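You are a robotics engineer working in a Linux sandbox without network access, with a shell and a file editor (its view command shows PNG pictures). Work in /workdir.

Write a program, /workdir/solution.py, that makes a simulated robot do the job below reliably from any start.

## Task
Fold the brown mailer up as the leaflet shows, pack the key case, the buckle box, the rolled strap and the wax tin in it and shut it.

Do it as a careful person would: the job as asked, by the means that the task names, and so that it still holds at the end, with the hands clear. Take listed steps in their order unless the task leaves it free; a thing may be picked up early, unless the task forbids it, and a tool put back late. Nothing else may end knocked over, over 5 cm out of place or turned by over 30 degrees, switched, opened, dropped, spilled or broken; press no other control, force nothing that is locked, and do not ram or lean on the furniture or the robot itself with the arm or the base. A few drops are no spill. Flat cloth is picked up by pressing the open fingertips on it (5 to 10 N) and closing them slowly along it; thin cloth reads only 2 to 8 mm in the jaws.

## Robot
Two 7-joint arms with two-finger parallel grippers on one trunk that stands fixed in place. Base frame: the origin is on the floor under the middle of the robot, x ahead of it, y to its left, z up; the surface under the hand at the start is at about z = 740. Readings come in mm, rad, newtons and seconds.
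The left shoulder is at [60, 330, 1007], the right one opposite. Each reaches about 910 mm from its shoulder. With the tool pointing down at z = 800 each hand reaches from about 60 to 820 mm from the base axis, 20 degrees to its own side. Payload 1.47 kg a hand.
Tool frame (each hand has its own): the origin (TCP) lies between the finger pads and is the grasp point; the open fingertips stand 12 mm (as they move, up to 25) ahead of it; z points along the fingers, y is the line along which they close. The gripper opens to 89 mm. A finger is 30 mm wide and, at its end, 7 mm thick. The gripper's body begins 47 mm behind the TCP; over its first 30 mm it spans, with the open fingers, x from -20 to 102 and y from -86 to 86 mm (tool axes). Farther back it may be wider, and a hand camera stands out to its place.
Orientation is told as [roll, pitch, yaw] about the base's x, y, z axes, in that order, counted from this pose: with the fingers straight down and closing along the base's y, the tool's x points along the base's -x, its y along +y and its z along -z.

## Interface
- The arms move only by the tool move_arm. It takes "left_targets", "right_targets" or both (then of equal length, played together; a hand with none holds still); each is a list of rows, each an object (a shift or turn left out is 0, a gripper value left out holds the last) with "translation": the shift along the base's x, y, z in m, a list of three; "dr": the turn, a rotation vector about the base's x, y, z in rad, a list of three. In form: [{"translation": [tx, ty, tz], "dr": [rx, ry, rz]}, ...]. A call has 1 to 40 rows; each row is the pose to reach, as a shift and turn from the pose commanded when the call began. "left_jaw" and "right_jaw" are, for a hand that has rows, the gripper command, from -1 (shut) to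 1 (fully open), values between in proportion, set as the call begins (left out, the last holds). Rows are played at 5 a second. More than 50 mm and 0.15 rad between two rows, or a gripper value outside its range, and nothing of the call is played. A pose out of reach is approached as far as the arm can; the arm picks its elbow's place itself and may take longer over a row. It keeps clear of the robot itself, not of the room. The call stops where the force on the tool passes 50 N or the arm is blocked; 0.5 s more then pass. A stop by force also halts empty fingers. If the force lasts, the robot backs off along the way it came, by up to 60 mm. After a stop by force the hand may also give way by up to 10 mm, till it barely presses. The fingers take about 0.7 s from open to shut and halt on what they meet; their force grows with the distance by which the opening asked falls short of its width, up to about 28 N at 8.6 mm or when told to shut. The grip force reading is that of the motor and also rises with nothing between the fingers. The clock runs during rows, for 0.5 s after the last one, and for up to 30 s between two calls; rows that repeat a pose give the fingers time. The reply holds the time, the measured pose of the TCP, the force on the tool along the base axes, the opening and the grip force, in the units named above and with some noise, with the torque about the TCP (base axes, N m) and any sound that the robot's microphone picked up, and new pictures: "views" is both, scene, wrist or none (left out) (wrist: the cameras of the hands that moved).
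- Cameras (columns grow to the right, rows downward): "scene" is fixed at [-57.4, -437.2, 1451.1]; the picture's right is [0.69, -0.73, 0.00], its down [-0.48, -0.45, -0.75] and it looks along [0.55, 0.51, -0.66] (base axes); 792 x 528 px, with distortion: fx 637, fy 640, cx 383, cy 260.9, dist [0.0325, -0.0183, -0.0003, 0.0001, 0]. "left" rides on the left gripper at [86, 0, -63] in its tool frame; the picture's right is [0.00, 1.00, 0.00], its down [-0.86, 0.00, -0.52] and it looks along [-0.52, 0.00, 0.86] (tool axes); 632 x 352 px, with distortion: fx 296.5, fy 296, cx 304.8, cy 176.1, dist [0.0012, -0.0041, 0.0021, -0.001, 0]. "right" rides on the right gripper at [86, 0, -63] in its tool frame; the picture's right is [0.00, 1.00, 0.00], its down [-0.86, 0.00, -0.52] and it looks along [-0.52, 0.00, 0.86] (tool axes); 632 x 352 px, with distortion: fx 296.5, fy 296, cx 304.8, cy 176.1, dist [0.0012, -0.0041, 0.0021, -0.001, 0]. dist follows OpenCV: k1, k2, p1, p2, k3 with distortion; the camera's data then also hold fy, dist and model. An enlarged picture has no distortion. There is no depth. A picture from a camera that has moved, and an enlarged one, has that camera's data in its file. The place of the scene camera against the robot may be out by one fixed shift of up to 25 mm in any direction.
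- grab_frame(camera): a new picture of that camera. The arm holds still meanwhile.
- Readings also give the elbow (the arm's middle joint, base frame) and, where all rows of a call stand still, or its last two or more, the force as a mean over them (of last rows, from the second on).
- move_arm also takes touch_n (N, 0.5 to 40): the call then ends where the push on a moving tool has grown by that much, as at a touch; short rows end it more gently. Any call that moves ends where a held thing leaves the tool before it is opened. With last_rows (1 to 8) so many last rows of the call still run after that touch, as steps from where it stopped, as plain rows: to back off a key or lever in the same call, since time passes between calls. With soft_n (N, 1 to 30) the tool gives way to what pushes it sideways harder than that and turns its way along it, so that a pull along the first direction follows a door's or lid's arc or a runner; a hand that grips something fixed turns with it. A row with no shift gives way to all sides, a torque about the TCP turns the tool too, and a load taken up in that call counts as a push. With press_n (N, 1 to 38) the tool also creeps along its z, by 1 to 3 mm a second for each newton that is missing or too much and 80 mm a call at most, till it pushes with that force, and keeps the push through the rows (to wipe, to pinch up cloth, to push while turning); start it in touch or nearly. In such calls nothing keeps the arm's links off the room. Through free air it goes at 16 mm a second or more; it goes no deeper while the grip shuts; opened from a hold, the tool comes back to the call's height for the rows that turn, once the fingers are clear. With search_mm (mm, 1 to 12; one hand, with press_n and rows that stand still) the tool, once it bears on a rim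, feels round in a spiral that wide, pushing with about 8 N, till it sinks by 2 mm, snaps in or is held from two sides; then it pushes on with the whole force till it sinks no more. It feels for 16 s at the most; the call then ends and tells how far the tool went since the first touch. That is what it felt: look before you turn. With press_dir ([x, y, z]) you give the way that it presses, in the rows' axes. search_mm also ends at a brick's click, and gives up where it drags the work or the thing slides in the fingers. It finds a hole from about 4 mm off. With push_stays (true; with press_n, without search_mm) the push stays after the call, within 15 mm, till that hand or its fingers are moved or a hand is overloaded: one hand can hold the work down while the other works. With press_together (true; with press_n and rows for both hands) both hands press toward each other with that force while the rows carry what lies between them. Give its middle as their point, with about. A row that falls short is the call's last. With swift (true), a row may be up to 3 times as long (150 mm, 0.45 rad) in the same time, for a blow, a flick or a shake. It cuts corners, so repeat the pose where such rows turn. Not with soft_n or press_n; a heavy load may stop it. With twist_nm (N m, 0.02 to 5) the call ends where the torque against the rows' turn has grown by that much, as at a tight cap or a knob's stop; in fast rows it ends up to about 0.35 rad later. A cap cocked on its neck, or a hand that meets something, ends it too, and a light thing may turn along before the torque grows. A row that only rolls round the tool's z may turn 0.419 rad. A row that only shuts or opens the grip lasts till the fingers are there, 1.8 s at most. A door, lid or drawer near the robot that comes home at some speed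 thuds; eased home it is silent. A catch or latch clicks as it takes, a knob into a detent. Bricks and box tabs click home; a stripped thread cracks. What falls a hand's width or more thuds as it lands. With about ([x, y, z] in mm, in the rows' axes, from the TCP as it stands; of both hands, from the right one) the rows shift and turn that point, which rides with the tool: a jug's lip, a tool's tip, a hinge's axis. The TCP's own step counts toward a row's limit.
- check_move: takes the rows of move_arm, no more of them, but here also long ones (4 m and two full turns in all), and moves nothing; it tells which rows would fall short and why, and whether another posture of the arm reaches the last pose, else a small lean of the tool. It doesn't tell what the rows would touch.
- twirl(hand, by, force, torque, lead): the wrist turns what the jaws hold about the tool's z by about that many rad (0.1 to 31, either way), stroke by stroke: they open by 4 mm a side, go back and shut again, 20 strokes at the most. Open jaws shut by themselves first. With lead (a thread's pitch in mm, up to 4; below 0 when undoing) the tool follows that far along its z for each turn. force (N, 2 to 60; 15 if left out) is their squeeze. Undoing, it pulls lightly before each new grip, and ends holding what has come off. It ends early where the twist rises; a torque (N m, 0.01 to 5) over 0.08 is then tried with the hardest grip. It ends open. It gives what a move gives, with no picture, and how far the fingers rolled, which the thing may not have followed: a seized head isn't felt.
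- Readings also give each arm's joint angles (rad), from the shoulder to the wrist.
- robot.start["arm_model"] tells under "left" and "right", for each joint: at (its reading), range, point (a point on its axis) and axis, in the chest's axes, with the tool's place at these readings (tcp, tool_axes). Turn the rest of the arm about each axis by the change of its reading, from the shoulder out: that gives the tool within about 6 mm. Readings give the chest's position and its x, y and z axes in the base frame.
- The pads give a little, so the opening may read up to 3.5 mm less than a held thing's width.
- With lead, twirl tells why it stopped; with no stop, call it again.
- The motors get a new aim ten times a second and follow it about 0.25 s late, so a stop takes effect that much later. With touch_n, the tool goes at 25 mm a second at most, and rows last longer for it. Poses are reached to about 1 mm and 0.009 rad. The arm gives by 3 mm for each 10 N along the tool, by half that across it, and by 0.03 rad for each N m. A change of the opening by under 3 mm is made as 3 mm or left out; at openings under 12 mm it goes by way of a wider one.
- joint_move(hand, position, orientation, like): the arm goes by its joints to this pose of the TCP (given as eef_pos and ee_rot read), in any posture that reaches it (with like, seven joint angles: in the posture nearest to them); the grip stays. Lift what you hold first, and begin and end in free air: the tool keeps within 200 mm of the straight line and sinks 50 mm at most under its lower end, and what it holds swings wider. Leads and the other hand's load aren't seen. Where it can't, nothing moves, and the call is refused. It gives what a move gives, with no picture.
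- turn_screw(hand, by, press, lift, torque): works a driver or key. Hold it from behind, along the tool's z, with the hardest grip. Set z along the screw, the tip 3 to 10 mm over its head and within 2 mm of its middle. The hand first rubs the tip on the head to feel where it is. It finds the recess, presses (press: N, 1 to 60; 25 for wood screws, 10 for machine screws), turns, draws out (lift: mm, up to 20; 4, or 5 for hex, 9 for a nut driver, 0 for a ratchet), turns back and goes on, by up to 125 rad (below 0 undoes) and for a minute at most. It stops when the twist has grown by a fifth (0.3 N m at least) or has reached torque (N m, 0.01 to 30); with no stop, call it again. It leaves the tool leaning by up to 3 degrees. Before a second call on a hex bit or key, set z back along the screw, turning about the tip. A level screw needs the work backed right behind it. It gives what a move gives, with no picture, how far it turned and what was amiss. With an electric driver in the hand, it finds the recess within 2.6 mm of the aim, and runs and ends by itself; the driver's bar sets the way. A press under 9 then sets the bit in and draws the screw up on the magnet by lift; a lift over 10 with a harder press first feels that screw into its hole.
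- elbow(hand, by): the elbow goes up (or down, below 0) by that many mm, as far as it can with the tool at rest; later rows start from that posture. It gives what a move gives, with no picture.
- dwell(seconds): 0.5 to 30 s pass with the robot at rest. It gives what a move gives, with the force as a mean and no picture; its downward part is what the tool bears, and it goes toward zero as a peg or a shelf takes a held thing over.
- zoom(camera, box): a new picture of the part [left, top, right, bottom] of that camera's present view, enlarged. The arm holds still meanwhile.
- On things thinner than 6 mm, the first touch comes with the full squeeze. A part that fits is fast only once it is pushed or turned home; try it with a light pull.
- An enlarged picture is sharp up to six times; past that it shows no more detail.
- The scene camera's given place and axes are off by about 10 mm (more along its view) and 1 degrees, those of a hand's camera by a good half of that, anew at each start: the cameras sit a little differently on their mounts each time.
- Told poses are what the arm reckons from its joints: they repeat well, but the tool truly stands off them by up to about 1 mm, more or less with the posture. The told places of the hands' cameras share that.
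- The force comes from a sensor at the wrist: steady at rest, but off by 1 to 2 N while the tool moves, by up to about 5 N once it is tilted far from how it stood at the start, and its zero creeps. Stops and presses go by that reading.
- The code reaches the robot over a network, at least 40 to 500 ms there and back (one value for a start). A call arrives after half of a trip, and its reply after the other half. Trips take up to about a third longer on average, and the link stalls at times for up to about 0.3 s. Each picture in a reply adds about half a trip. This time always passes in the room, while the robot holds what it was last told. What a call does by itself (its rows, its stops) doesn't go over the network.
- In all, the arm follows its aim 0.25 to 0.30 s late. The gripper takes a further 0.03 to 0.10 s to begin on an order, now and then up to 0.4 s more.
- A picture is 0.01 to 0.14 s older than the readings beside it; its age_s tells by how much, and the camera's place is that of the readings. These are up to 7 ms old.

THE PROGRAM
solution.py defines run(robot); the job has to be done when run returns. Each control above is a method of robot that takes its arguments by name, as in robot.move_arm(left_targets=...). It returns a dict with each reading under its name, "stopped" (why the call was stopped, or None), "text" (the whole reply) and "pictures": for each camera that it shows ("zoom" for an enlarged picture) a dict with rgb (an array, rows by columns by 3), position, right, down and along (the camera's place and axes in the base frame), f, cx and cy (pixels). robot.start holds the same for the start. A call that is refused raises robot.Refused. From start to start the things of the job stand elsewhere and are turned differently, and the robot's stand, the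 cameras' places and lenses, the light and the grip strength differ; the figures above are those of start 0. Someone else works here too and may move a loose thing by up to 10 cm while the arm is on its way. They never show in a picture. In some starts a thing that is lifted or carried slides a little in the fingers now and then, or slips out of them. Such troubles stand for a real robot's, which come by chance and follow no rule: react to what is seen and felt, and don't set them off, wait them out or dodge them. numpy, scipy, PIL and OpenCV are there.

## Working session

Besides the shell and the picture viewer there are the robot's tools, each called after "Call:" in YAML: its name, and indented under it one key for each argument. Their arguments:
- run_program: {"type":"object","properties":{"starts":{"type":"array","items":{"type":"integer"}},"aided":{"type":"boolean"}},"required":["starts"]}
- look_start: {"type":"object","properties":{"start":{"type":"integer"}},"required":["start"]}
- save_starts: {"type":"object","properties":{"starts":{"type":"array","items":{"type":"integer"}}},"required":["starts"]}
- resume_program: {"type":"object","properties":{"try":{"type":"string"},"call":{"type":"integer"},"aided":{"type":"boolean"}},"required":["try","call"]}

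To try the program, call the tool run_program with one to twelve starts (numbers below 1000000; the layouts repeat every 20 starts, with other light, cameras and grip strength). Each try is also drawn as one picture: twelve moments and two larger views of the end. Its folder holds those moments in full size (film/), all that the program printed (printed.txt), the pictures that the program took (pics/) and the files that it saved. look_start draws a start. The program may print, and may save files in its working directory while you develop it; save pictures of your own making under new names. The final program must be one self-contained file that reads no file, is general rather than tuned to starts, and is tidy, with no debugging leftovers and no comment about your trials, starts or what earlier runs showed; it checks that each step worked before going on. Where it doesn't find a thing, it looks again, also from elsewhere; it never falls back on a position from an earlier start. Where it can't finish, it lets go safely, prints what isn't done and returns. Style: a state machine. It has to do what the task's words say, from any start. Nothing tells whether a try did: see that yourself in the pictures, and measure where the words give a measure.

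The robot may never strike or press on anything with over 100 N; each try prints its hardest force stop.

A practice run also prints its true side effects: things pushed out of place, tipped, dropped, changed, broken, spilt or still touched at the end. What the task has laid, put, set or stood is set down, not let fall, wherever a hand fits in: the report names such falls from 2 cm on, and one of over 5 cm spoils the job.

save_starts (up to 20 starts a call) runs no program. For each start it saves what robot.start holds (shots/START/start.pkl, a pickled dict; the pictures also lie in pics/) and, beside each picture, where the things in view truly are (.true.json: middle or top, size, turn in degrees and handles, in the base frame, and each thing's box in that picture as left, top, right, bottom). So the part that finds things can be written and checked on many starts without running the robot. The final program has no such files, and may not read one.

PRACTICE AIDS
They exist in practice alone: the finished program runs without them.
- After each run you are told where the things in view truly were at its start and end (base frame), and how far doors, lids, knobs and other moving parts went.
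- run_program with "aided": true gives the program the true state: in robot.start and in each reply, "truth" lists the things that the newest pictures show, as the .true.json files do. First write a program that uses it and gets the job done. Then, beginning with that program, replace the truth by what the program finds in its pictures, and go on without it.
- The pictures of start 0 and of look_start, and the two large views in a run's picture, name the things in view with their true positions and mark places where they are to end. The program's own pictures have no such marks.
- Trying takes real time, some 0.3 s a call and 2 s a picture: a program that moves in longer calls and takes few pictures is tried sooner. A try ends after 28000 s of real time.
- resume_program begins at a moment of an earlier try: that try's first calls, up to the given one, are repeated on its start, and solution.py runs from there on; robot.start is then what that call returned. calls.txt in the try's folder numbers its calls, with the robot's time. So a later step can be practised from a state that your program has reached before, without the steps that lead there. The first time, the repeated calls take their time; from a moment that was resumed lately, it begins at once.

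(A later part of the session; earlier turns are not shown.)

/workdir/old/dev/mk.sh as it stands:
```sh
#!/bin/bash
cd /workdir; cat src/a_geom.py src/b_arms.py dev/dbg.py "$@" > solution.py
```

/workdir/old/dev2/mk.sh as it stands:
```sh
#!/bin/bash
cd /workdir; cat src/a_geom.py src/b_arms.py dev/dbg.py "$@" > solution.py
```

```bash
cd /workdir && wc -l src/*.py && cat src/a_geom.py
```

```text
  177 src/a_geom.py
  189 src/b_arms.py
  322 src/c_vision.py
  181 src/d_poses.py
  618 src/e_job.py
    4 src/f_main.py
 1491 total
import re
from collections import Counter, namedtuple
from functools import cached_property, lru_cache, partial

import cv2
import numpy as np
from scipy.spatial.transform import Rotation

# ---------------------------------------------------------------- geometry
# Lengths are in mm and angles in degrees unless a name says otherwise.

X, Y, Z = np.eye(3)
LEFT, RIGHT = 1, -1
HAND = {LEFT: "left", RIGHT: "right"}
TOOL_DOWN = np.diag([-1.0, 1.0, -1.0])
TABLE = 740.0


def vec(*values):
    return np.array(values, float)


def unit(v):
    return np.asarray(v, float) / np.linalg.norm(v)


def cos(degrees):
    return np.cos(np.radians(degrees))


def sin(degrees):
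    return np.sin(np.radians(degrees))


def turn(axis, degrees):
    return cv2.Rodrigues(unit(axis) * np.radians(degrees))[0]


def lean(towards, degrees):
    """The vertical, leaned over towards a level direction."""
    return Z * cos(degrees) + unit(towards) * sin(degrees)


def sweep(first, last, step):
    """Evenly spaced values after `first`, up to and including `last`."""
    return np.linspace(first, last, max(1, int(np.ceil(abs(last - first) / step))) + 1)[1:]


class Pose:
    """A rigid transform."""

    def __init__(self, p=(0, 0, 0), R=np.eye(3)):
        self.p, self.R = np.array(p, float), R

    def __matmul__(self, other):
        return Pose(self.p + self.R @ other.p, self.R @ other.R)

    def __call__(self, points):
        return np.asarray(points, float) @ self.R.T + self.p

    def __add__(self, shift):
        return Pose(self.p + shift, self.R)

    def __sub__(self, shift):
        return Pose(self.p - shift, self.R)

    def inverse(self):
        return Pose(-self.R.T @ self.p, self.R.T)

    def towards(self, other, part):
        R = Rotation.from_rotvec(part * Rotation.from_matrix(other.R @ self.R.T).as_rotvec()).as_matrix()
        return Pose(self.p + part * (other.p - self.p), R @ self.R)

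    @property
    def yaw(self):
        return np.degrees(np.arctan2(self.R[1, 0], self.R[0, 0]))


def level_pose(x, y, z, yaw):
    return Pose((x, y, z), turn(Z, yaw))


def tip_reach(opening):
    """How far the fingertips stand ahead of the TCP."""
    return np.interp(opening, [0, 20, 30, 45, 60, 70, 80, 89], [24.6, 25.4, 25.1, 23.7, 21.2, 18.9, 15.8, 12.2])


def fingers(point, back, camera, opening=0, finger=None):
    """The tool pose with the fingertips at `point`, the wrist towards `back` and the camera towards `camera`.

    `point` is midway between the tips or, where `finger` gives a direction, the inner edge of the tip on that side.
    """
    z = -unit(back)
    x = unit(camera - (camera @ z) * z)
    y = np.cross(z, x)
    across = 0 if finger is None else np.sign(finger @ y) * opening / 2
    return Pose(point - y * across - z * tip_reach(opening), np.column_stack([x, y, z]))


def viewing(target, back, camera, distance):
    """The tool pose whose camera looks at `target` from `distance` towards `back`, on the hand's side `camera`."""
    eye = fingers(target, back, camera).R
    R = eye @ turn(Y, 31.2)
    return Pose(target - eye[:, 2] * distance - R @ vec(86, 0, -63), R)


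# ---------------------------------------------------------------- the mailer
# Its frame lies on the table under the middle of its floor, X towards the lid and Y to the left.

CARD = 3.0


def both_sides(half):
    return half + [(x, -y) for x, y in reversed(half)]


def blank_panels():
    """name: (parent, outward direction, distance of the crease from the middle, outline in the flat blank)"""
    panels = {
        "floor": (None, None, 0, both_sides([(-64, 103), (64, 103)])),
        "front": ("floor", -X, 64, both_sides([(-64, 99.7), (-126.3, 99.7), (-126.3, 11), (-119, 7.8), (-115.5, 1)])),
        "back": ("floor", X, 64, both_sides([(64, 99.7), (127, 99.7)])),
        "lid": ("back", X, 127, both_sides([(127, 92), (252, 92)])),
        "tuck": ("lid", X, 252, both_sides([(252, 87), (286, 87), (294.5, 85.3), (301.5, 80.5), (306.3, 73.5),
                                            (308, 65)])),
    }
    ear = [(66.5, 100), (66.5, 156), (70, 159.5), (108.7, 159.4), (122.4, 134.2), (124.5, 100)]
    wing = [(128.5, 92), (131, 100), (135.3, 109.2), (142.6, 118.4), (152.7, 127.4), (165.6, 136.2), (182, 145.5),
            (225.4, 145.5), (244.5, 92)]
    inner = [(61, 173), (58, 233.5), (46, 233.5), (44.5, 236), (22.5, 236), (21, 233.5)]
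    for side, name in HAND.items():
        def flap(parent, crease, outline, way=1):
            return parent, side * Y, crease, [(x * way, y * side) for x, y in outline]
        panels[name + " front ear"] = flap("front", 100, ear, -1)
        panels[name + " back ear"] = flap("back", 100, ear)
        panels[name + " wing"] = flap("lid", 92, wing)
        panels[name + " outer"] = flap("floor", 103, [(-65, 103), (-65, 166), (65, 166), (65, 103)])
        panels[name + " top"] = flap(name + " outer", 166, [(-61, 166), (-61, 173), (61, 173), (61, 166)])
        panels[name + " inner"] = flap(name + " top", 173, inner + [(-x, y) for x, y in reversed(inner)])
    return panels


PANELS = blank_panels()


def folded(name, angles):
    """Where a panel's points go, from their place in the flat blank, with the creases at these angles."""
    parent, outward, crease, _ = PANELS[name]
    if parent is None:
        return Pose()
    R = turn(vec(outward[1], -outward[0], 0), angles.get(name, 0.0))
    pivot = outward * crease + Z * CARD / 2
    return folded(parent, angles) @ Pose(pivot - R @ pivot, R)


# ---------------------------------------------------------------- the goods
# coloured: the height from which a thing has its colour; spot: where it is set down in the box (x, y, yaw);
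# pushed: the y to which it is then pushed, where the open hand would not fit; grip: the fingertips' height.

Good = namedtuple("Good", "length width height coloured spot pushed grip colour")
GOODS = {
    "key case": Good(75, 50, 19, 0, (15, -26, 0), -58, 4, lambda v: (v.red > 16) & (v.red < 34) & (v.yellow > 3)),
    "buckle box": Good(60, 40, 20, 0, (-19, 30, 0), 63, 4,
                       lambda v: (abs(v.red) < 3) & (abs(v.yellow - 1.5) < 4) & (v.light > 0.8)),
    "rolled strap": Good(52, 52, 20, 0, (28, 14, -12), None, 4, lambda v: (v.red > 25) & (v.yellow < 2)),
    "wax tin": Good(44, 44, 18, 12, (-24, 5, 0), None, 8,
                    lambda v: (v.yellow > 2) & ((v.yellow - v.red > 23) & (v.red < -12) | (v.red * v.light < -16))),
}


def corners(good):
    """Points round the coloured part of a thing, in its own frame."""
    if good.length == good.width:
        ring = [(good.width / 2 * cos(a), good.width / 2 * sin(a)) for a in range(0, 360, 15)]
    else:
        ring = both_sides([(-good.length / 2, good.width / 2), (good.length / 2, good.width / 2)])
    return np.array([(x, y, z) for z in (good.coloured, good.height) for x, y in ring])
```

```bash
cd /workdir && cat src/b_arms.py
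```

```text
# ---------------------------------------------------------------- the arms


class Trouble(Exception):
    """A step did not work."""


def tool_pose(reply, side):
    R = Rotation.from_euler("xyz", reply[HAND[side] + "_ee_rot"]).as_matrix()
    return Pose(reply[HAND[side] + "_eef_pos"], R @ TOOL_DOWN)


class ArmModel:
    """One arm's kinematics, used to ask for a posture with the elbow upright."""

    def __init__(self, start, side):
        model = start["arm_model"][HAND[side]]
        chest = Pose(start["chest position"], np.array(start["chest axes"], float).T)
        self.at, self.range = np.array(model["at"]), np.array(model["range"])
        self.range[3, 0] = 0.3  # never quite stretched
        self.points, self.axes = chest(model["point"]), np.array(model["axis"]) @ chest.R.T
        self.axes /= np.linalg.norm(self.axes, axis=1)[:, None]
        self.tool = chest @ Pose(model["tcp"], Rotation.from_matrix(np.array(model["tool_axes"]).T).as_matrix())

    def forward(self, joints):
        """The tool's pose and its Jacobian (lengths in units of 300 mm)."""
        moved, points, axes = Pose(), [], []
        turns = Rotation.from_rotvec(self.axes * (joints - self.at)[:, None]).as_matrix()
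        for point, axis, R in zip(self.points, self.axes, turns):
            points.append(moved(point))
            axes.append(moved.R @ axis)
            moved = moved @ Pose(point - R @ point, R)
        tool = moved @ self.tool
        return tool, np.hstack([np.cross(axes, tool.p - np.array(points)) / 300, axes]).T

    @staticmethod
    def strain(joints):
        """How far each joint is from where it leaves the arm most freedom."""
        return joints * vec(0, 0, 0.7, 0, 0.3, 0, 0) + 2 * np.eye(7)[6] * (joints[6] - np.clip(joints[6], -2.2, 2.2))

    def solve(self, goal, joints, relax=0):
        """The joints that reach `goal`, after `relax` steps of easing the posture, and by how much they miss it."""
        for count in range(relax + 8):
            tool, J = self.forward(joints)
            error = np.append((goal.p - tool.p) / 300, Rotation.from_matrix(goal.R @ tool.R.T).as_rotvec())
            inverse = J.T @ np.linalg.inv(J @ J.T + 1e-4 * np.eye(6))
            change = inverse @ error - (count < relax) * 0.6 * (np.eye(7) - inverse @ J) @ self.strain(joints)
            joints = np.clip(joints + change * min(1, 0.4 / (np.abs(change).max() + 1e-9)),
                             self.range[:, 0] + 0.05, self.range[:, 1] - 0.05)
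        return joints, 300 * np.linalg.norm(error)

    def posture(self, pose, then):
        """Joints for `pose` from which a straight move to `then` ends in an easy posture."""
        found = [self.solve(then, vec(0.6, 0.1, 0, 1.6, 0, 1.3, roll), 50) for roll in (-2.5, 0, 2.5)]
        joints = min(found, key=lambda f: f[1] + np.abs(self.strain(f[0])).sum())[0]
        for part in sweep(0, 1, 0.125):
            joints = self.solve(then.towards(pose, part), joints)[0]
        return joints


class Arms:
    """Moves the hands. Poses and forces are told in `frame`, which follows the mailer."""

    ROWS = 40
    MOST_LAG = 24  # an arm that yields much more than this counts as blocked
    JOINT_GIVE = vec(0.9, 0.85, 1.45, 1.3, 0.5, 1.5, 4) / 1000  # rad per N m

    def __init__(self, robot):
        self.robot = robot
        self.last = robot.start
        self.frame = Pose()
        self.aim = {side: self.pose(side) for side in HAND}
        self.model = {side: ArmModel(robot.start, side) for side in HAND}

    def reframe(self, frame):
        self.aim = {side: frame.inverse() @ self.frame @ pose for side, pose in self.aim.items()}
        self.frame = frame

    def read(self, side, name):
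        return self.last[f"{HAND[side]}_{name}"]

    def pose(self, side):
        return self.frame.inverse() @ tool_pose(self.last, side)

    def force(self, side):
        return np.array(self.last.get(f"{HAND[side]}_mean force", self.read(side, "force"))) @ self.frame.R

    def opening(self, side):
        return self.read(side, "gripper_width")

    def settle(self, side):
        """Takes the measured pose for the commanded one; right where the hand bears no load."""
        self.aim[side] = self.pose(side)

    def bearing(self, side, pose, force):
        """The pose to command so that the yielding arm stands at `pose` with its fingertips exerting `force`."""
        along = pose.R[:, 2]
        J = self.model[side].forward(np.array(self.read(side, "joint angles")))[1]
        J = np.vstack([0.3 * self.frame.R.T @ J[:3], self.frame.R.T @ J[3:]])
        give = J @ (self.JOINT_GIVE * (J.T @ np.append(force, np.cross(0.024 * along, force))))
        shift = 1000 * give[:3] + 0.14 * force + 0.16 * along * (along @ force)
        return Pose(pose.p + shift, Rotation.from_rotvec(give[3:]).as_matrix() @ pose.R)

    def press(self, side, pose, force):
        """Sets the fingertips down at `pose` from just above it and makes them exert `force`."""
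        self.move({side: [pose + Z * 12, pose + Z * 3]}, hold=1)
        force = force * min(1, self.MOST_LAG / (np.linalg.norm(self.bearing(side, pose, force).p - pose.p) + 1e-9))
        free = self.force(side)
        self.move({side: self.bearing(side, pose, 0.8 * force)}, step=5, hold=1)
        self.move({side: self.bearing(side, self.aim[side], force + self.force(side) - free)}, step=5, hold=1)
        if (free - self.force(side)) @ force < 0.4 * force @ force:
            raise Trouble(f"the {HAND[side]} hand found nothing to press on")

    def grip(self, sides, thinnest, thickest):
        """Shuts the fingers and checks what is between them."""
        self.move({side: self.aim[side] for side in sides}, dict.fromkeys(sides, 0), hold=3)
        for side in sides:
            if not thinnest < self.opening(side) < thickest:
                raise Trouble(f"the {HAND[side]} hand holds {self.opening(side):.1f} mm")

    def open(self, side, opening):
        self.move({side: self.aim[side]}, {side: opening}, hold=2)

    def dwell(self, seconds):
        self.last = self.robot.dwell(seconds=seconds)

    def swing_to(self, side, pose, then):
        """Goes to a pose in free air by the joints, in a posture fit for working at `then`."""
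        pose, then = self.frame @ pose, self.frame @ then
        self.last = self.robot.joint_move(
            hand=HAND[side], position=pose.p.tolist(), like=self.model[side].posture(pose, then).tolist(),
            orientation=Rotation.from_matrix(pose.R @ TOOL_DOWN).as_euler("xyz").tolist())
        self.settle(side)

    def move(self, ways, jaws=None, step=40.0, hold=0, carrying=False, **options):
        """Plays `ways` (side: a pose, or a list of poses) with rows of at most `step` mm and `hold` rows at rest."""
        ways = {side: way if isinstance(way, list) else [way] for side, way in ways.items()}
        rows = {side: [] for side in ways}
        at = {side: self.aim[side] for side in ways}
        legs = max(map(len, ways.values()))
        for leg in range(legs):
            goal = {side: way[min(leg, len(way) - 1)] for side, way in ways.items()}
            need = [max(np.linalg.norm(goal[side].p - at[side].p) / step,
                        Rotation.from_matrix(goal[side].R @ at[side].R.T).magnitude() / 0.14) for side in ways]
            count = max(1, int(np.ceil(max(need) - 1e-6)))
            pause = count > 1 and step > 20 and leg + 1 < legs  # lets the lagging arm reach a corner
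            for side in ways:
                rows[side] += [at[side].towards(goal[side], (row + 1) / count) for row in range(count)]
                rows[side] += [goal[side]] * pause
            at = goal
        for side in ways:
            rows[side] += [at[side]] * hold
        first, count = 0, len(rows[side])
        while first < count:
            aims = dict(self.aim)
            self.play({side: way[first:first + self.ROWS] for side, way in rows.items()}, jaws or {}, options)
            stopped = self.last["stopped"]
            if stopped and "held thing left" in stopped and not carrying:
                # Card that brushed both fingers was taken for a load: take up the rows and the pushes again.
                first += int(re.search(r"row (\d+)", stopped).group(1)) - 1
                for side in HAND:
                    way = rows.get(side, [aims[side]] * count)
                    rows[side] = [self.aim[side].towards(way[first], part / 4) for part in (1, 2, 3)] + way[first:]
                first, count = 0, len(rows[side])
            elif stopped:
                break
            else:
                first += self.ROWS

    def play(self, rows, jaws, options):
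        call = dict(options)
        for side, way in rows.items():
            start = self.aim[side]
            call[HAND[side] + "_targets"] = [
                {"translation": (self.frame.R @ (pose.p - start.p) / 1000).tolist(),
                 "dr": (self.frame.R @ Rotation.from_matrix(pose.R @ start.R.T).as_rotvec()).tolist()} for pose in way]
            if side in jaws:
                call[HAND[side] + "_jaw"] = float(np.clip(jaws[side] / 44.5 - 1, -1, 1))
        self.last = self.robot.move_arm(**call)
        for side, way in rows.items():
            self.aim[side] = way[-1]
            short = f"{HAND[side]} hand out of reach" in self.last["text"]
            if short and np.linalg.norm(self.pose(side).p - way[-1].p) > 2:
                self.settle(side)
        if self.last["stopped"]:
            for side in HAND:
                self.settle(side)
```

```bash
cd /workdir && cat src/c_vision.py
```

```text
# ---------------------------------------------------------------- seeing


class View:
    """A picture, its camera and the colour of each pixel as hue shares that hardly change with the light."""

    def __init__(self, name, picture, mount=np.zeros(6)):
        self.name, self.mount = name, mount
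        axes = np.column_stack([picture["right"], picture["down"], picture["along"]])
        self.told = Pose(picture["position"], Rotation.from_matrix(axes).as_matrix())
        self.correct(mount)
        self.focus = vec(picture["f"], picture.get("fy", picture["f"]))
        self.middle, self.dist = vec(picture["cx"], picture["cy"]), picture.get("dist", np.zeros(5))
        rgb = cv2.GaussianBlur(picture["rgb"].astype(np.float32), (0, 0), 0.7)
        red, green, blue = np.moveaxis(rgb, 2, 0)
        total, self.warmth = red + green + blue + 1, red - green
        self.red, self.yellow, self.light = 100 * self.warmth / total, 100 * (green - blue) / total, total / 260
        self.lit = total > 75
        table = self.lit & (abs(self.red + 10.5) < 6) & (abs(self.yellow - 6) < 7)
        if table.mean() > 0.05:  # the green table serves as a colour card
            self.red -= np.median(self.red[table]) + 10.5
            self.yellow -= np.median(self.yellow[table]) - 6
            self.light /= np.median(self.light[table])
        card = self.lit & (self.red > 2.5) & (self.red < 15) & (self.yellow > 4.5) & (self.yellow < 15)
        table = self.lit & (abs(self.red + 10.5) < 5.5) & (abs(self.yellow - 6) < 5.5)
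        self.kind = card.astype(np.float32) - table  # 1 card, -1 table, 0 anything else

    def correct(self, error):
        """Corrects the camera's told place by a shift and a turn in its own axes."""
        self.camera = self.told @ Pose(error[:3], cv2.Rodrigues(np.radians(error[3:]))[0])

    def project(self, points):
        seen = self.camera.inverse()(points)
        flat = np.clip(seen[..., :2] / np.maximum(seen[..., 2:], 5), -6, 6)
        r2 = np.minimum((flat ** 2).sum(-1, keepdims=True), 2)
        k1, k2, p1, p2, k3 = self.dist
        skew = 2 * flat * (flat @ vec(p2, p1))[..., None] + r2 * vec(p2, p1)
        return (flat * (1 + r2 * (k1 + r2 * (k2 + r2 * k3))) + skew) * self.focus + self.middle

    def cover(self, outlines):
        """The pixels that polygons cover."""
        mask = np.zeros(self.kind.shape, np.uint8)
        for outline in outlines:
            cv2.fillPoly(mask, [np.round(outline * 8).astype(np.int32)], 1, shift=3)
        return mask


def sample(image, pixels):
    pixels = pixels.astype(np.float32)
    return cv2.remap(image, pixels[..., 0], pixels[..., 1], cv2.INTER_LINEAR, borderValue=0)


def climb(score, start, steps, halvings):
    """The values near `start` with the highest score, by steps along each of them in turn."""
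    best, top, steps = np.array(start, float), score(np.array(start, float)), np.diag(steps).astype(float)
    for _ in range(halvings + 1):
        gained = True
        while gained:
            gained = False
            for step in (*steps, *-steps):
                while step.any() and (value := score(best + step)) > top:
                    best, top, gained = best + step, value, True
        steps /= 2
    return best, top


class TableMap:
    """A grid over the table, 4 mm to a cell."""

    CELL = 4.0
    CORNER = vec(60, -560)
    SHAPE = (240, 320)

    @classmethod
    def points(cls, height):
        cells = np.moveaxis(np.indices(cls.SHAPE), 0, -1)
        return np.dstack([cells * cls.CELL + cls.CORNER, np.full(cls.SHAPE, height)])

    @classmethod
    def cells(cls, points):
        """The (column, row) of each point."""
        return ((points[..., :2] - cls.CORNER) / cls.CELL)[..., ::-1]

    @classmethod
    def kinds(cls, views):
        """What each view shows at each cell."""
        return np.array([sample(view.kind, view.project(cls.points(TABLE))) for view in views])

    @classmethod
    def hull(cls, region):
        outline = cv2.convexHull(np.argwhere(region)[:, ::-1].astype(np.int32))
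        return cv2.fillConvexPoly(np.zeros(cls.SHAPE, np.uint8), outline, 1)

    @classmethod
    def peak(cls, values):
        return vec(*np.unravel_index(values.argmax(), values.shape)) * cls.CELL + cls.CORNER


def rim_samples(outline, spacing=7):
    """Points along a panel's outline, and the outward direction at each."""
    corners = np.array([(x, y, 0) for x, y in outline], float)
    ends = np.roll(corners, -1, axis=0)
    way = np.sign(np.cross(corners, ends)[:, 2].sum())
    points, normals = [], []
    for a, b in zip(corners, ends):
        count = int(np.linalg.norm(b - a) / spacing)
        points += [a + (b - a) * (k + 0.5) / count for k in range(count)]
        normals += [way * np.cross(unit(b - a), Z)] * count
    return np.array(points), np.array(normals)


RIMS = {name: rim_samples(panel[3]) for name, panel in PANELS.items()}
FACES = {name: np.array([[(x, y, z) for x, y in panel[3]] for z in (0, CARD)]) for name, panel in PANELS.items()}


class Mailer:
    """Where the mailer is (x, y, yaw) and how far its creases are folded."""

    def __init__(self, place, angles):
        self.place, self.angles = np.array(place, float), dict(angles)
        self.frame = level_pose(*self.place[:2], TABLE, self.place[2])

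    def changed(self, angles):
        return Mailer(self.place, {**self.angles, **angles})

    def moved(self, place):
        return Mailer(place, self.angles)

    def loose(self):
        """The creases that stand free, and by how many degrees each may be off."""
        play = {name: 4 for name, angle in self.angles.items() if abs(angle) > 3}
        if "back" in play or "lid" in play:
            play.update(dict.fromkeys(("back", "lid", "tuck", "left wing", "right wing"), 4))
        for name in HAND.values():
            if self.angles[name + " inner"] > 85:
                play = {crease: off for crease, off in play.items() if not crease.startswith(name) or "wing" in crease}
                play.update(front=1, back=1)
        return play

    @cached_property
    def panels(self):
        return {name: self.frame @ folded(name, self.angles) for name in PANELS}

    def cover(self, view):
        faces = [face for name, pose in self.panels.items() for face in pose(FACES[name])]
        return view.cover(np.split(view.project(np.vstack(faces)), np.cumsum([len(face) for face in faces])[:-1]))

    def overlap(self, views):
        """The card that this shape covers in the pictures less the bare table that it covers, in pixels."""
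        return sum(float(view.kind[self.cover(view) > 0].sum()) for view in views)

    def misfit(self, views):
        """The share of bare table among the pixels that this shape covers."""
        kinds = np.concatenate([view.kind[self.cover(view) > 0] for view in views])
        return (np.sum(kinds < 0) + 100) / (np.sum(kinds != 0) + 100)

    def edges(self, view, reach):
        """Points of the outline against the table: (panel, point in the blank, outward in the picture, pixel seen)."""
        cover, steps, found = self.cover(view).astype(np.float32), np.arange(-reach - 3, reach + 3.1, 0.5), []
        for name, pose in self.panels.items():
            points, normals = RIMS[name]
            eye = pose.inverse()(view.camera.p) - points
            # Where the dark cut edge shows, the outline seems to lie halfway down it.
            points = points + Z * CARD * np.where((eye * normals).sum(1) > 0, 0.5, eye[:, 2] > 0)[:, None]
            pixels = view.project(pose(points))
            along = view.project(pose(points + np.cross(normals, Z))) - pixels
            out = along[:, ::-1] * vec(1, -1) / (np.linalg.norm(along, axis=1, keepdims=True) + 1e-9)
            covered = sample(cover, pixels[:, None] + out[:, None] * vec(-4, -2, 2, 4)[:, None])
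            way = covered @ vec(0.5, 0.5, -0.5, -0.5)
            line = pixels[:, None] + (out * np.sign(way)[:, None])[:, None] * steps[:, None]
            warmth, kind = sample(view.warmth, line), sample(view.kind, line)
            fall = (warmth[:, 3:-9] - warmth[:, 9:-3]) * (kind[:, 1:-11] > 0.5) * (kind[:, 12:] < -0.5)
            for row in np.flatnonzero((np.abs(way) > 0.9) & (fall.max(1) > 8)):
                near = slice(fall[row].argmax() + 2, fall[row].argmax() + 11)
                slope = np.maximum(-np.diff(warmth[row, near]), 0) ** 2
                offset = (steps[near][1:] - 0.5) @ slope / slope.sum()
                normal = out[row] * np.sign(way[row])
                found.append((name, points[row], normal, pixels[row] + normal * offset))
        return found


def fit(mailer, views, mounts=None, reaches=(14, 6, 3, 2)):
    """Fits the mailer's place, its loose creases and, if given, the cameras' `mounts` to the outlines seen.

    Each view may be off a little more, as the arm is. Returns the mailer and how unsure its place is, in mm.
    """
    loose = mailer.loose()
    cameras, first = list(mounts or ()), 3 + len(loose)
    start = np.concatenate([mailer.place, [mailer.angles[name] for name in loose],
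                            np.zeros(6 * len(views) + 6 * len(cameras))])
    doubt = vec(10, 10, 3, *loose.values(), *([0.6] * 3 + [0.1] * 3) * len(views),
                *([5] * 3 + [0.5] * 3) * len(cameras))

    @lru_cache(maxsize=4)
    def shape(*values):
        return mailer.moved(values[:3]).changed(dict(zip(loose, values[3:])))

    def apply(values):
        errors = values[first:].reshape(-1, 6)
        if cameras:
            mounts.update(zip(cameras, errors[len(views):]))
        for view, error in zip(views, errors):
            view.correct(error + (mounts[view.name] if cameras else view.mount))
        return shape(*values[:first])

    def misses(values):
        poses = np.array([np.column_stack([pose.R, pose.p]) for pose in apply(values).panels.values()])
        return np.concatenate([((view.project(np.einsum("nij,nj->ni", poses[panel], points)) - seen) * out).sum(1)
                               for view, panel, points, out, seen in matches])

    values, spread = start.copy(), doubt
    for reach in reaches:
        matches = []
        for view in views:
            if found := apply(values).edges(view, reach):
                names, points, out, seen = zip(*found)
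                matches.append((view, [list(PANELS).index(name) for name in names],
                                np.column_stack([points, np.ones(len(points))]), np.array(out), np.array(seen)))
        if not matches:
            break
        miss = misses(values)
        J = np.column_stack([(misses(values + 0.01 * step) - miss) / 0.01 for step in np.diag(doubt)])
        change = np.zeros(len(values))
        for _ in range(8):
            weight = 1 / (1 + ((miss + J @ change) / (reach / 3)) ** 2)
            covariance = np.linalg.inv(J.T @ (J * weight[:, None]) + np.eye(len(values)))
            change = -covariance @ (J.T @ (miss * weight) + (values - start) / doubt)
        values, spread = values + change * doubt, np.sqrt(np.diag(covariance)) * doubt
    return apply(values), max(spread[:3] * vec(1, 1, 2.5))


def search(mailer, views, step):
    """Slides and turns the mailer's shape to where it covers most card."""
    return mailer.moved(climb(lambda place: mailer.moved(place).overlap(views), mailer.place,
                              (step, step, step / 4), int(np.log2(step / 2)))[0])


def find_blank(views):
    """The flat blank's rough place, from no more than the pictures."""
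    kinds = TableMap.kinds(views).sum(0)
    card = np.clip(kinds, -0.3, 1) * TableMap.hull(cv2.blur(kinds, (9, 9)) < -0.8)
    middle = TableMap.peak(cv2.GaussianBlur(card, (0, 0), 110 / TableMap.CELL))
    flat = dict.fromkeys(PANELS, 0.0)
    guesses = [Mailer((*middle - 57 * vec(cos(yaw), sin(yaw)), yaw), flat) for yaw in range(-180, 180, 15)]
    guesses.sort(key=lambda guess: -guess.overlap(views))
    return max((search(guess, views, 32) for guess in guesses[:3]), key=lambda guess: guess.overlap(views))


class Room:
    """How far each spot on the table is from anything that stands on it, and from its front edge."""

    def __init__(self, views, blank):
        bare = TableMap.kinds(views).min(0) < -0.9
        free = bare.astype(np.uint8)
        for name, pose in blank.panels.items():
            outline = np.round(TableMap.cells(pose(FACES[name][0]))).astype(np.int32)
            cv2.polylines(cv2.fillPoly(free, [outline], 1), [outline], True, 1, 3)
        labels = cv2.connectedComponents(cv2.morphologyEx(free, cv2.MORPH_CLOSE, np.ones((3, 3))))[1]
        free = labels == labels[tuple(TableMap.cells(blank.frame.p).astype(int)[::-1])]
        inland = np.cumsum(TableMap.hull(bare & free), axis=0)
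        self.clear, self.inland = self.depth(free | (inland < 8)), self.depth(inland > 0)

    @staticmethod
    def depth(region):
        """How deep each cell lies in the region; below zero outside it."""
        inside, outside = (cv2.distanceTransform(part.astype(np.uint8), cv2.DIST_L2, 5) for part in (region, ~region))
        return (inside - outside) * TableMap.CELL

    def choose(self, start, station):
        """The place near the station's own that has the room it needs, also on the way there from `start`."""
        def lack(depth, place, points):
            cells = TableMap.cells(level_pose(*place[:2], TABLE, place[2])(points))
            return max(0, 15 - sample(depth, cells[None]).min()) ** 2

        def score(place):
            off = (place - station.place) / np.where(place < station.place, station.below, station.above)
            return -(off @ off + lack(self.inland, place, station.on_table) + lack(self.clear, place, station.needs)
                     + sum(lack(self.clear, start + (place - start) * part, station.sweeps) / 4 for part in (.3, .5, .7)))

        return max((climb(score, first, (16, 16, 4), 3) for first in (station.place, start)), key=lambda f: f[1])[0]


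def good_pixels(good, view):
    """1 where the picture shows the thing's colour or its print, -1 elsewhere, 0 where it is too dark to tell."""
    mask = cv2.morphologyEx((view.lit & good.colour(view)).astype(np.uint8), cv2.MORPH_OPEN, np.ones((3, 3)))
    for outline in cv2.findContours(mask, cv2.RETR_EXTERNAL, cv2.CHAIN_APPROX_SIMPLE)[0]:
        cv2.fillConvexPoly(mask, cv2.convexHull(outline), 1)
    return np.where(mask, 1, -1.0 * view.lit).astype(np.float32)


def fit_good(good, views, guess, steps=(8, 8, 4, 8)):
    """The pose near `guess` (by x, y, z and yaw) that fits the thing's outlines, and the least share that agrees."""
    pixels, points = [good_pixels(good, view) for view in views], corners(good)

    def covered(values):
        pose = guess @ level_pose(*values)
        for view, image in zip(views, pixels):
            outline = cv2.convexHull(view.project(pose(points)).astype(np.float32))[:, 0]
            yield image[view.cover([outline]) > 0].sum(), cv2.contourArea(outline) + 1

    steps = vec(*steps) * vec(1, 1, 1, good.length != good.width)
    values = climb(lambda values: sum(hits for hits, _ in covered(values)), np.zeros(4), steps, 4)[0]
    return guess @ level_pose(*values), min(hits / area for hits, area in covered(values))


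def find_good(good, view, near):
    """The pose of a thing on the table or the board, from one picture of the region `near` it, or None."""
    points, pixels = TableMap.points(TABLE + good.height), good_pixels(good, view)
    seen = np.maximum(sample(pixels, view.project(points)), 0)
    blob = np.subtract(*(cv2.GaussianBlur(seen, (0, 0), size / TableMap.CELL) for size in (12, 30)))
    blob *= np.exp(-(np.linalg.norm(points[..., :2] - near[:2], axis=2) / 300) ** 2)
    for _ in range(3):
        spot = TableMap.peak(blob)
        fits = [fit_good(good, [view], level_pose(*spot, TABLE + 5, yaw), (8, 8, 0, 16))
                for yaw in ((0, 60, 120) if good.length != good.width else (0,))]
        pose, share = max(fits, key=lambda f: f[1])
        ring = view.project(pose(corners(good) * vec(1.5, 1.5, 1)))
        if share > 0.6 and np.mean(sample(pixels, ring[None])) < -0.4:
            return pose
        blob[np.linalg.norm(points[..., :2] - spot, axis=2) < 45] = 0
    return None
```

```bash
cd /workdir && cat src/d_poses.py; cat src/f_main.py; cat dev/mk.sh; cat dev/ed.py
```

```text
# ---------------------------------------------------------------- where the hands go
# Tool poses in the mailer's frame. `angle` is that of the crease being folded.

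PRY_OPENING = 60


def lowest(pose):
    """The height of the lowest corner of the closed fingertips."""
    return pose([(a * x, b * y, tip_reach(0) - z) for a in (1, -1) for b in (1, -1)
                 for x, y, z in ((15.5, 7, 0), (8.5, 13, 8))])[:, 2].min()


def standing(x, y, towards, tilt, camera):
    """Closed fingers that stand on the flat card."""
    pose = fingers(vec(x, y, 0), lean(towards, tilt), camera)
    return pose + Z * (CARD - lowest(pose))


def touching(panel, point, back, camera):
    """Closed fingers whose tips touch the outside of a panel at a point of the blank."""
    pose = fingers(panel(point), back, camera)
    across = pose.R[:, :2]
    return pose - across @ (vec(15.5, 8) * np.tanh(3 * panel.R[:, 2] @ across))


def above(pose, height=130):
    return pose + Z * max(0, height - pose.p[2])


def post(side):
    """From where a hand's camera sees the whole mailer."""
    return viewing(vec(20, 0, 20), lean(vec(-0.15, side, 0), 40), side * Y, 440)


def in_notch(side, gap, height):
    """Closed fingers in one of two opposite notches of the flat blank."""
    return fingers(vec(side * (80.5 + gap), side * (166.5 + gap), height), Z, X)


def on_floor(side):
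    return standing(-3, side * 50, side * Y, 20, side * Y)


def at_wing_edge(angle, radius=171, under=0, tilt=6):
    """One finger at the far edge of the left wing, which lifts the lid and the back wall, or `under` mm past it."""
    slant = turn(Z, np.degrees(np.arctan(0.355 * max(cos(angle), 0))))
    point = vec(64 + radius * cos(angle) + 1.5 * sin(angle), 116, 1.5 + radius * sin(angle) - 1.5 * cos(angle))
    back = turn(X, -np.interp(angle, [20, 70], [0, 15])) @ lean(slant @ X, tilt)
    return fingers(point - back * under, back, slant @ Y, PRY_OPENING, slant @ X)


def behind_lid(angle, radius=170):
    """The same finger wedged under the wing's edge."""
    return at_wing_edge(angle, radius, np.interp(angle, [1, 8.5, 20, 100], [0, 22, 22, 16]),
                        np.interp(angle, [10, 40, 90, 150], [22, 15, 6, 14]))


def at_front_edge(angle, radius=62, under=0, tilt=7):
    """One finger at the free edge of the front wall, or `under` mm past it."""
    wall = vec(-cos(angle), 0, sin(angle))
    point = vec(-64, 62, 1.5) + wall * radius - 1.5 * vec(sin(angle), 0, cos(angle))
    back = turn(X, np.interp(angle, [30, 90], [0, 10])) @ lean(-X, tilt)
    return fingers(point - (back if angle < 90 + tilt else wall) * under, back, -Y, PRY_OPENING, -X)


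def on_front_wall(angle):
    return touching(folded("front", {"front": angle}), vec(-117, 62, 0), turn(X, 10) @ lean(-X, 20), -Y)


def on_ear(side, wall, wall_angle, angle, radius=42, gap=0):
    ear, back = f"{HAND[side]} {wall} ear", wall == "back"
    panel = folded(ear, {wall: wall_angle, ear: angle})
    out = turn(Z, side * back * np.interp(angle, [-20, 40, 130], [-20, 0, 32])) @ (side * Y)
    point = vec(76 if back else -82, side * (100 + radius), -gap)
    pose = touching(panel, point, lean(out, 33), out)
    pose.p[2] = fingers(panel(point), lean(out, 33), out).p[2]
    return pose + Z * max(0, 7 - lowest(pose))


def over_ear(side, wall, angle, gap=0):
    """Closed fingers on the upper edge of an ear that is folded in; pressing it down draws its wall upright."""
    ear, way = f"{HAND[side]} {wall} ear", 1 if wall == "back" else -1
    point = folded(ear, {wall: angle, ear: 84})(vec(way * (117.5 + gap), side * 142.5, 1.5))
    return fingers(point, lean(-X, 18), side * Y) + Z * (2.5 if wall == "back" else 4)


def at_side_edge(side, angle):
    """Closed fingers at the front edge of a side flap."""
    return fingers(vec(-75.5, side * (103 + 102 * cos(angle)), 102 * sin(angle)), Z, X)


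def across_side(side, out, height, tilt=0, opening=0, finger=None, pitch=17):
    """Fingers that close across a side wall."""
    return fingers(vec(-30, side * out, height), turn(X, -side * tilt) @ lean(-X, pitch), X, opening, finger)


def under_side(side, angle, radius=113):
    return across_side(side, 107 + radius * cos(angle) + 9 * sin(angle), 1.5 + radius * sin(angle) - 9 * cos(angle),
                       35, 0, -side * Y, np.interp(angle, [20, 70], [0, 17]))


def rolling(side, angle, opening, tilt, outer=86):
    """Open fingers, the inner one on the inner wall, which has been rolled over by `angle`."""
    name, half = HAND[side], (angle + 90 - outer) / 2
    panel = folded(name + " inner", {name + " outer": outer, name + " top": half, name + " inner": half})
    R, normal = across_side(side, 0, 0, tilt).R, panel.R[:, 2]
    inward = R[:, 1] * np.sign(R[:, 1] @ (-side * Y))
    point = panel(vec(0, side * 219, -15.5 * abs(R[:, 0] @ normal) - max(0, 7 * inward @ normal)))
    return across_side(side, side * point[1], point[2], tilt, opening, -side * Y)


def on_side_wall(side):
    return fingers(vec(-35, side * 99.5, 68.5), lean(-X, 10), side * Y)


def before_lid(angle):
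    """Closed fingers at the inside of the upright lid."""
    return fingers(lid_panel("lid", angle)(vec(272, -50, CARD + 7)), lean(-X, 35), -Y)


def on_good(good):
    """The grip on a thing, in its own frame; it leans away from the lid the more, the nearer the thing goes to it."""
    pitch = np.interp(good.spot[0], [-10, 27], [0, 17])
    return fingers(vec(0, 0, good.grip + 15.5 * sin(pitch)), lean(-X, pitch), -X, good.width)


def beside_good(good, y, height):
    """Fingers that push a thing along the box's floor, when its middle is at `y`."""
    x, pitch = max(good.spot[0], -16), np.interp(good.spot[0], [-16, 15], [0, 12])
    y -= np.sign(good.pushed) * (good.width / 2 + 15.5)
    return fingers(vec(x, y, height + 15 * sin(pitch)), lean(-X, pitch), Y, 16)


def lid_panel(name, lid, angle=0):
    return folded(name, {name: angle, "back": 89.6, "lid": lid})


def on_wing(side, angle, lid=0, tilt=2, out=0):
    back = X * cos(tilt) + side * Y * sin(tilt)
    return lid_panel(HAND[side] + " wing", lid, angle) @ fingers(vec(213, side * 125, 1.5) + back * out, back, -side * Y)


def on_lid(angle, radius, y, gap=0):
    back = lean(X, np.interp(angle, [45, 70], [15, 0]))
    return touching(lid_panel("lid", angle), vec(127 + radius, y, -gap), back, -Y)


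def behind_box(gap=0):
    return fingers(vec(80.5 + gap, -25, 42), turn(X, -33) @ lean(X, 12), X, 56)


def on_tuck(lid, angle, out=0):
    """Fingers that pinch the tuck from its right end."""
    return lid_panel("tuck", lid, angle) @ fingers(vec(293, -62 - out, 1.5), -Y, -X)


def astride_tuck(lid, angle, radius, opening=54):
    """Open fingers astride the tuck's crease: one tip on the tuck at `radius`, the other on the lid."""
    extra = CARD / 2 * np.tan(np.radians(angle / 2))
    along = np.sqrt(opening ** 2 - ((radius + extra) * sin(angle)) ** 2) - (radius + extra) * cos(angle) - extra
    front = lid_panel("tuck", lid, angle)(vec(252 + radius, -25, 0))
    rear = lid_panel("lid", lid)(vec(252 - along, -25, 0))
    return fingers((front + rear) / 2, np.cross(rear - front, Y), -Y, opening)


# Where the mailer is worked on: the place wished for (x, y, yaw), how readily it yields below and above that, the
# points that sweep the table on the way there, those that need free room there and those that must be over the table.
Station = namedtuple("Station", "place below above sweeps needs on_table")


def station(place, below, above, panels, hands, on_table):
    sweeps = np.vstack([RIMS[name][0] for name in PANELS if any(word in name for word in panels)])
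    hands, on_table = (np.array([(x, y, 0) for x, y in points], float) for points in (hands, on_table))
    return Station(vec(*place), vec(*below), vec(*above), sweeps, np.vstack([sweeps, hands]), on_table)


FOR_WALLS = station((440, 205, 18), (6, 14, 2), (20, 12, 2), PANELS, [(265, 130), (250, 160)], [(-130, 45), (-130, 80)])
FOR_SIDES = station((470, 210, 18), (8, 10, 1.5), (8, 6, 1.5), ("floor", "outer", "inner"),
                    both_sides([(-50, 255), (-10, 255)]), both_sides([(-85, 205)]))
FOR_LID = station((500, 150, 22), (8, 6, 1), (6, 6, 1), ("floor",), both_sides([(210, 60)]), both_sides([(-64, 103)]))


def run(robot):
    Job(robot).run()
#!/bin/bash
# mk.sh final | mk.sh [VAR=value ...]
cd /workdir; S="src/a_geom.py src/b_arms.py src/c_vision.py src/d_poses.py src/e_job.py"
if [ "$1" = final ]; then cat $S src/f_main.py > solution.py; else cat $S dev/dbg.py dev/main.py > solution.py; for a in "$@"; do echo "$a" >> solution.py; done; fi
def sub(f,a,b,n=1):
    s=open(f).read(); assert s.count(a)>=1,(f,a); assert n==0 or s.count(a)==n,(a,s.count(a)); open(f,'w').write(s.replace(a,b))
A='/workdir/src/b_arms.py'; G='/workdir/src/a_geom.py'; P='/workdir/src/d_poses.py'; J='/workdir/src/e_job.py'; V='/workdir/src/c_vision.py'
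```

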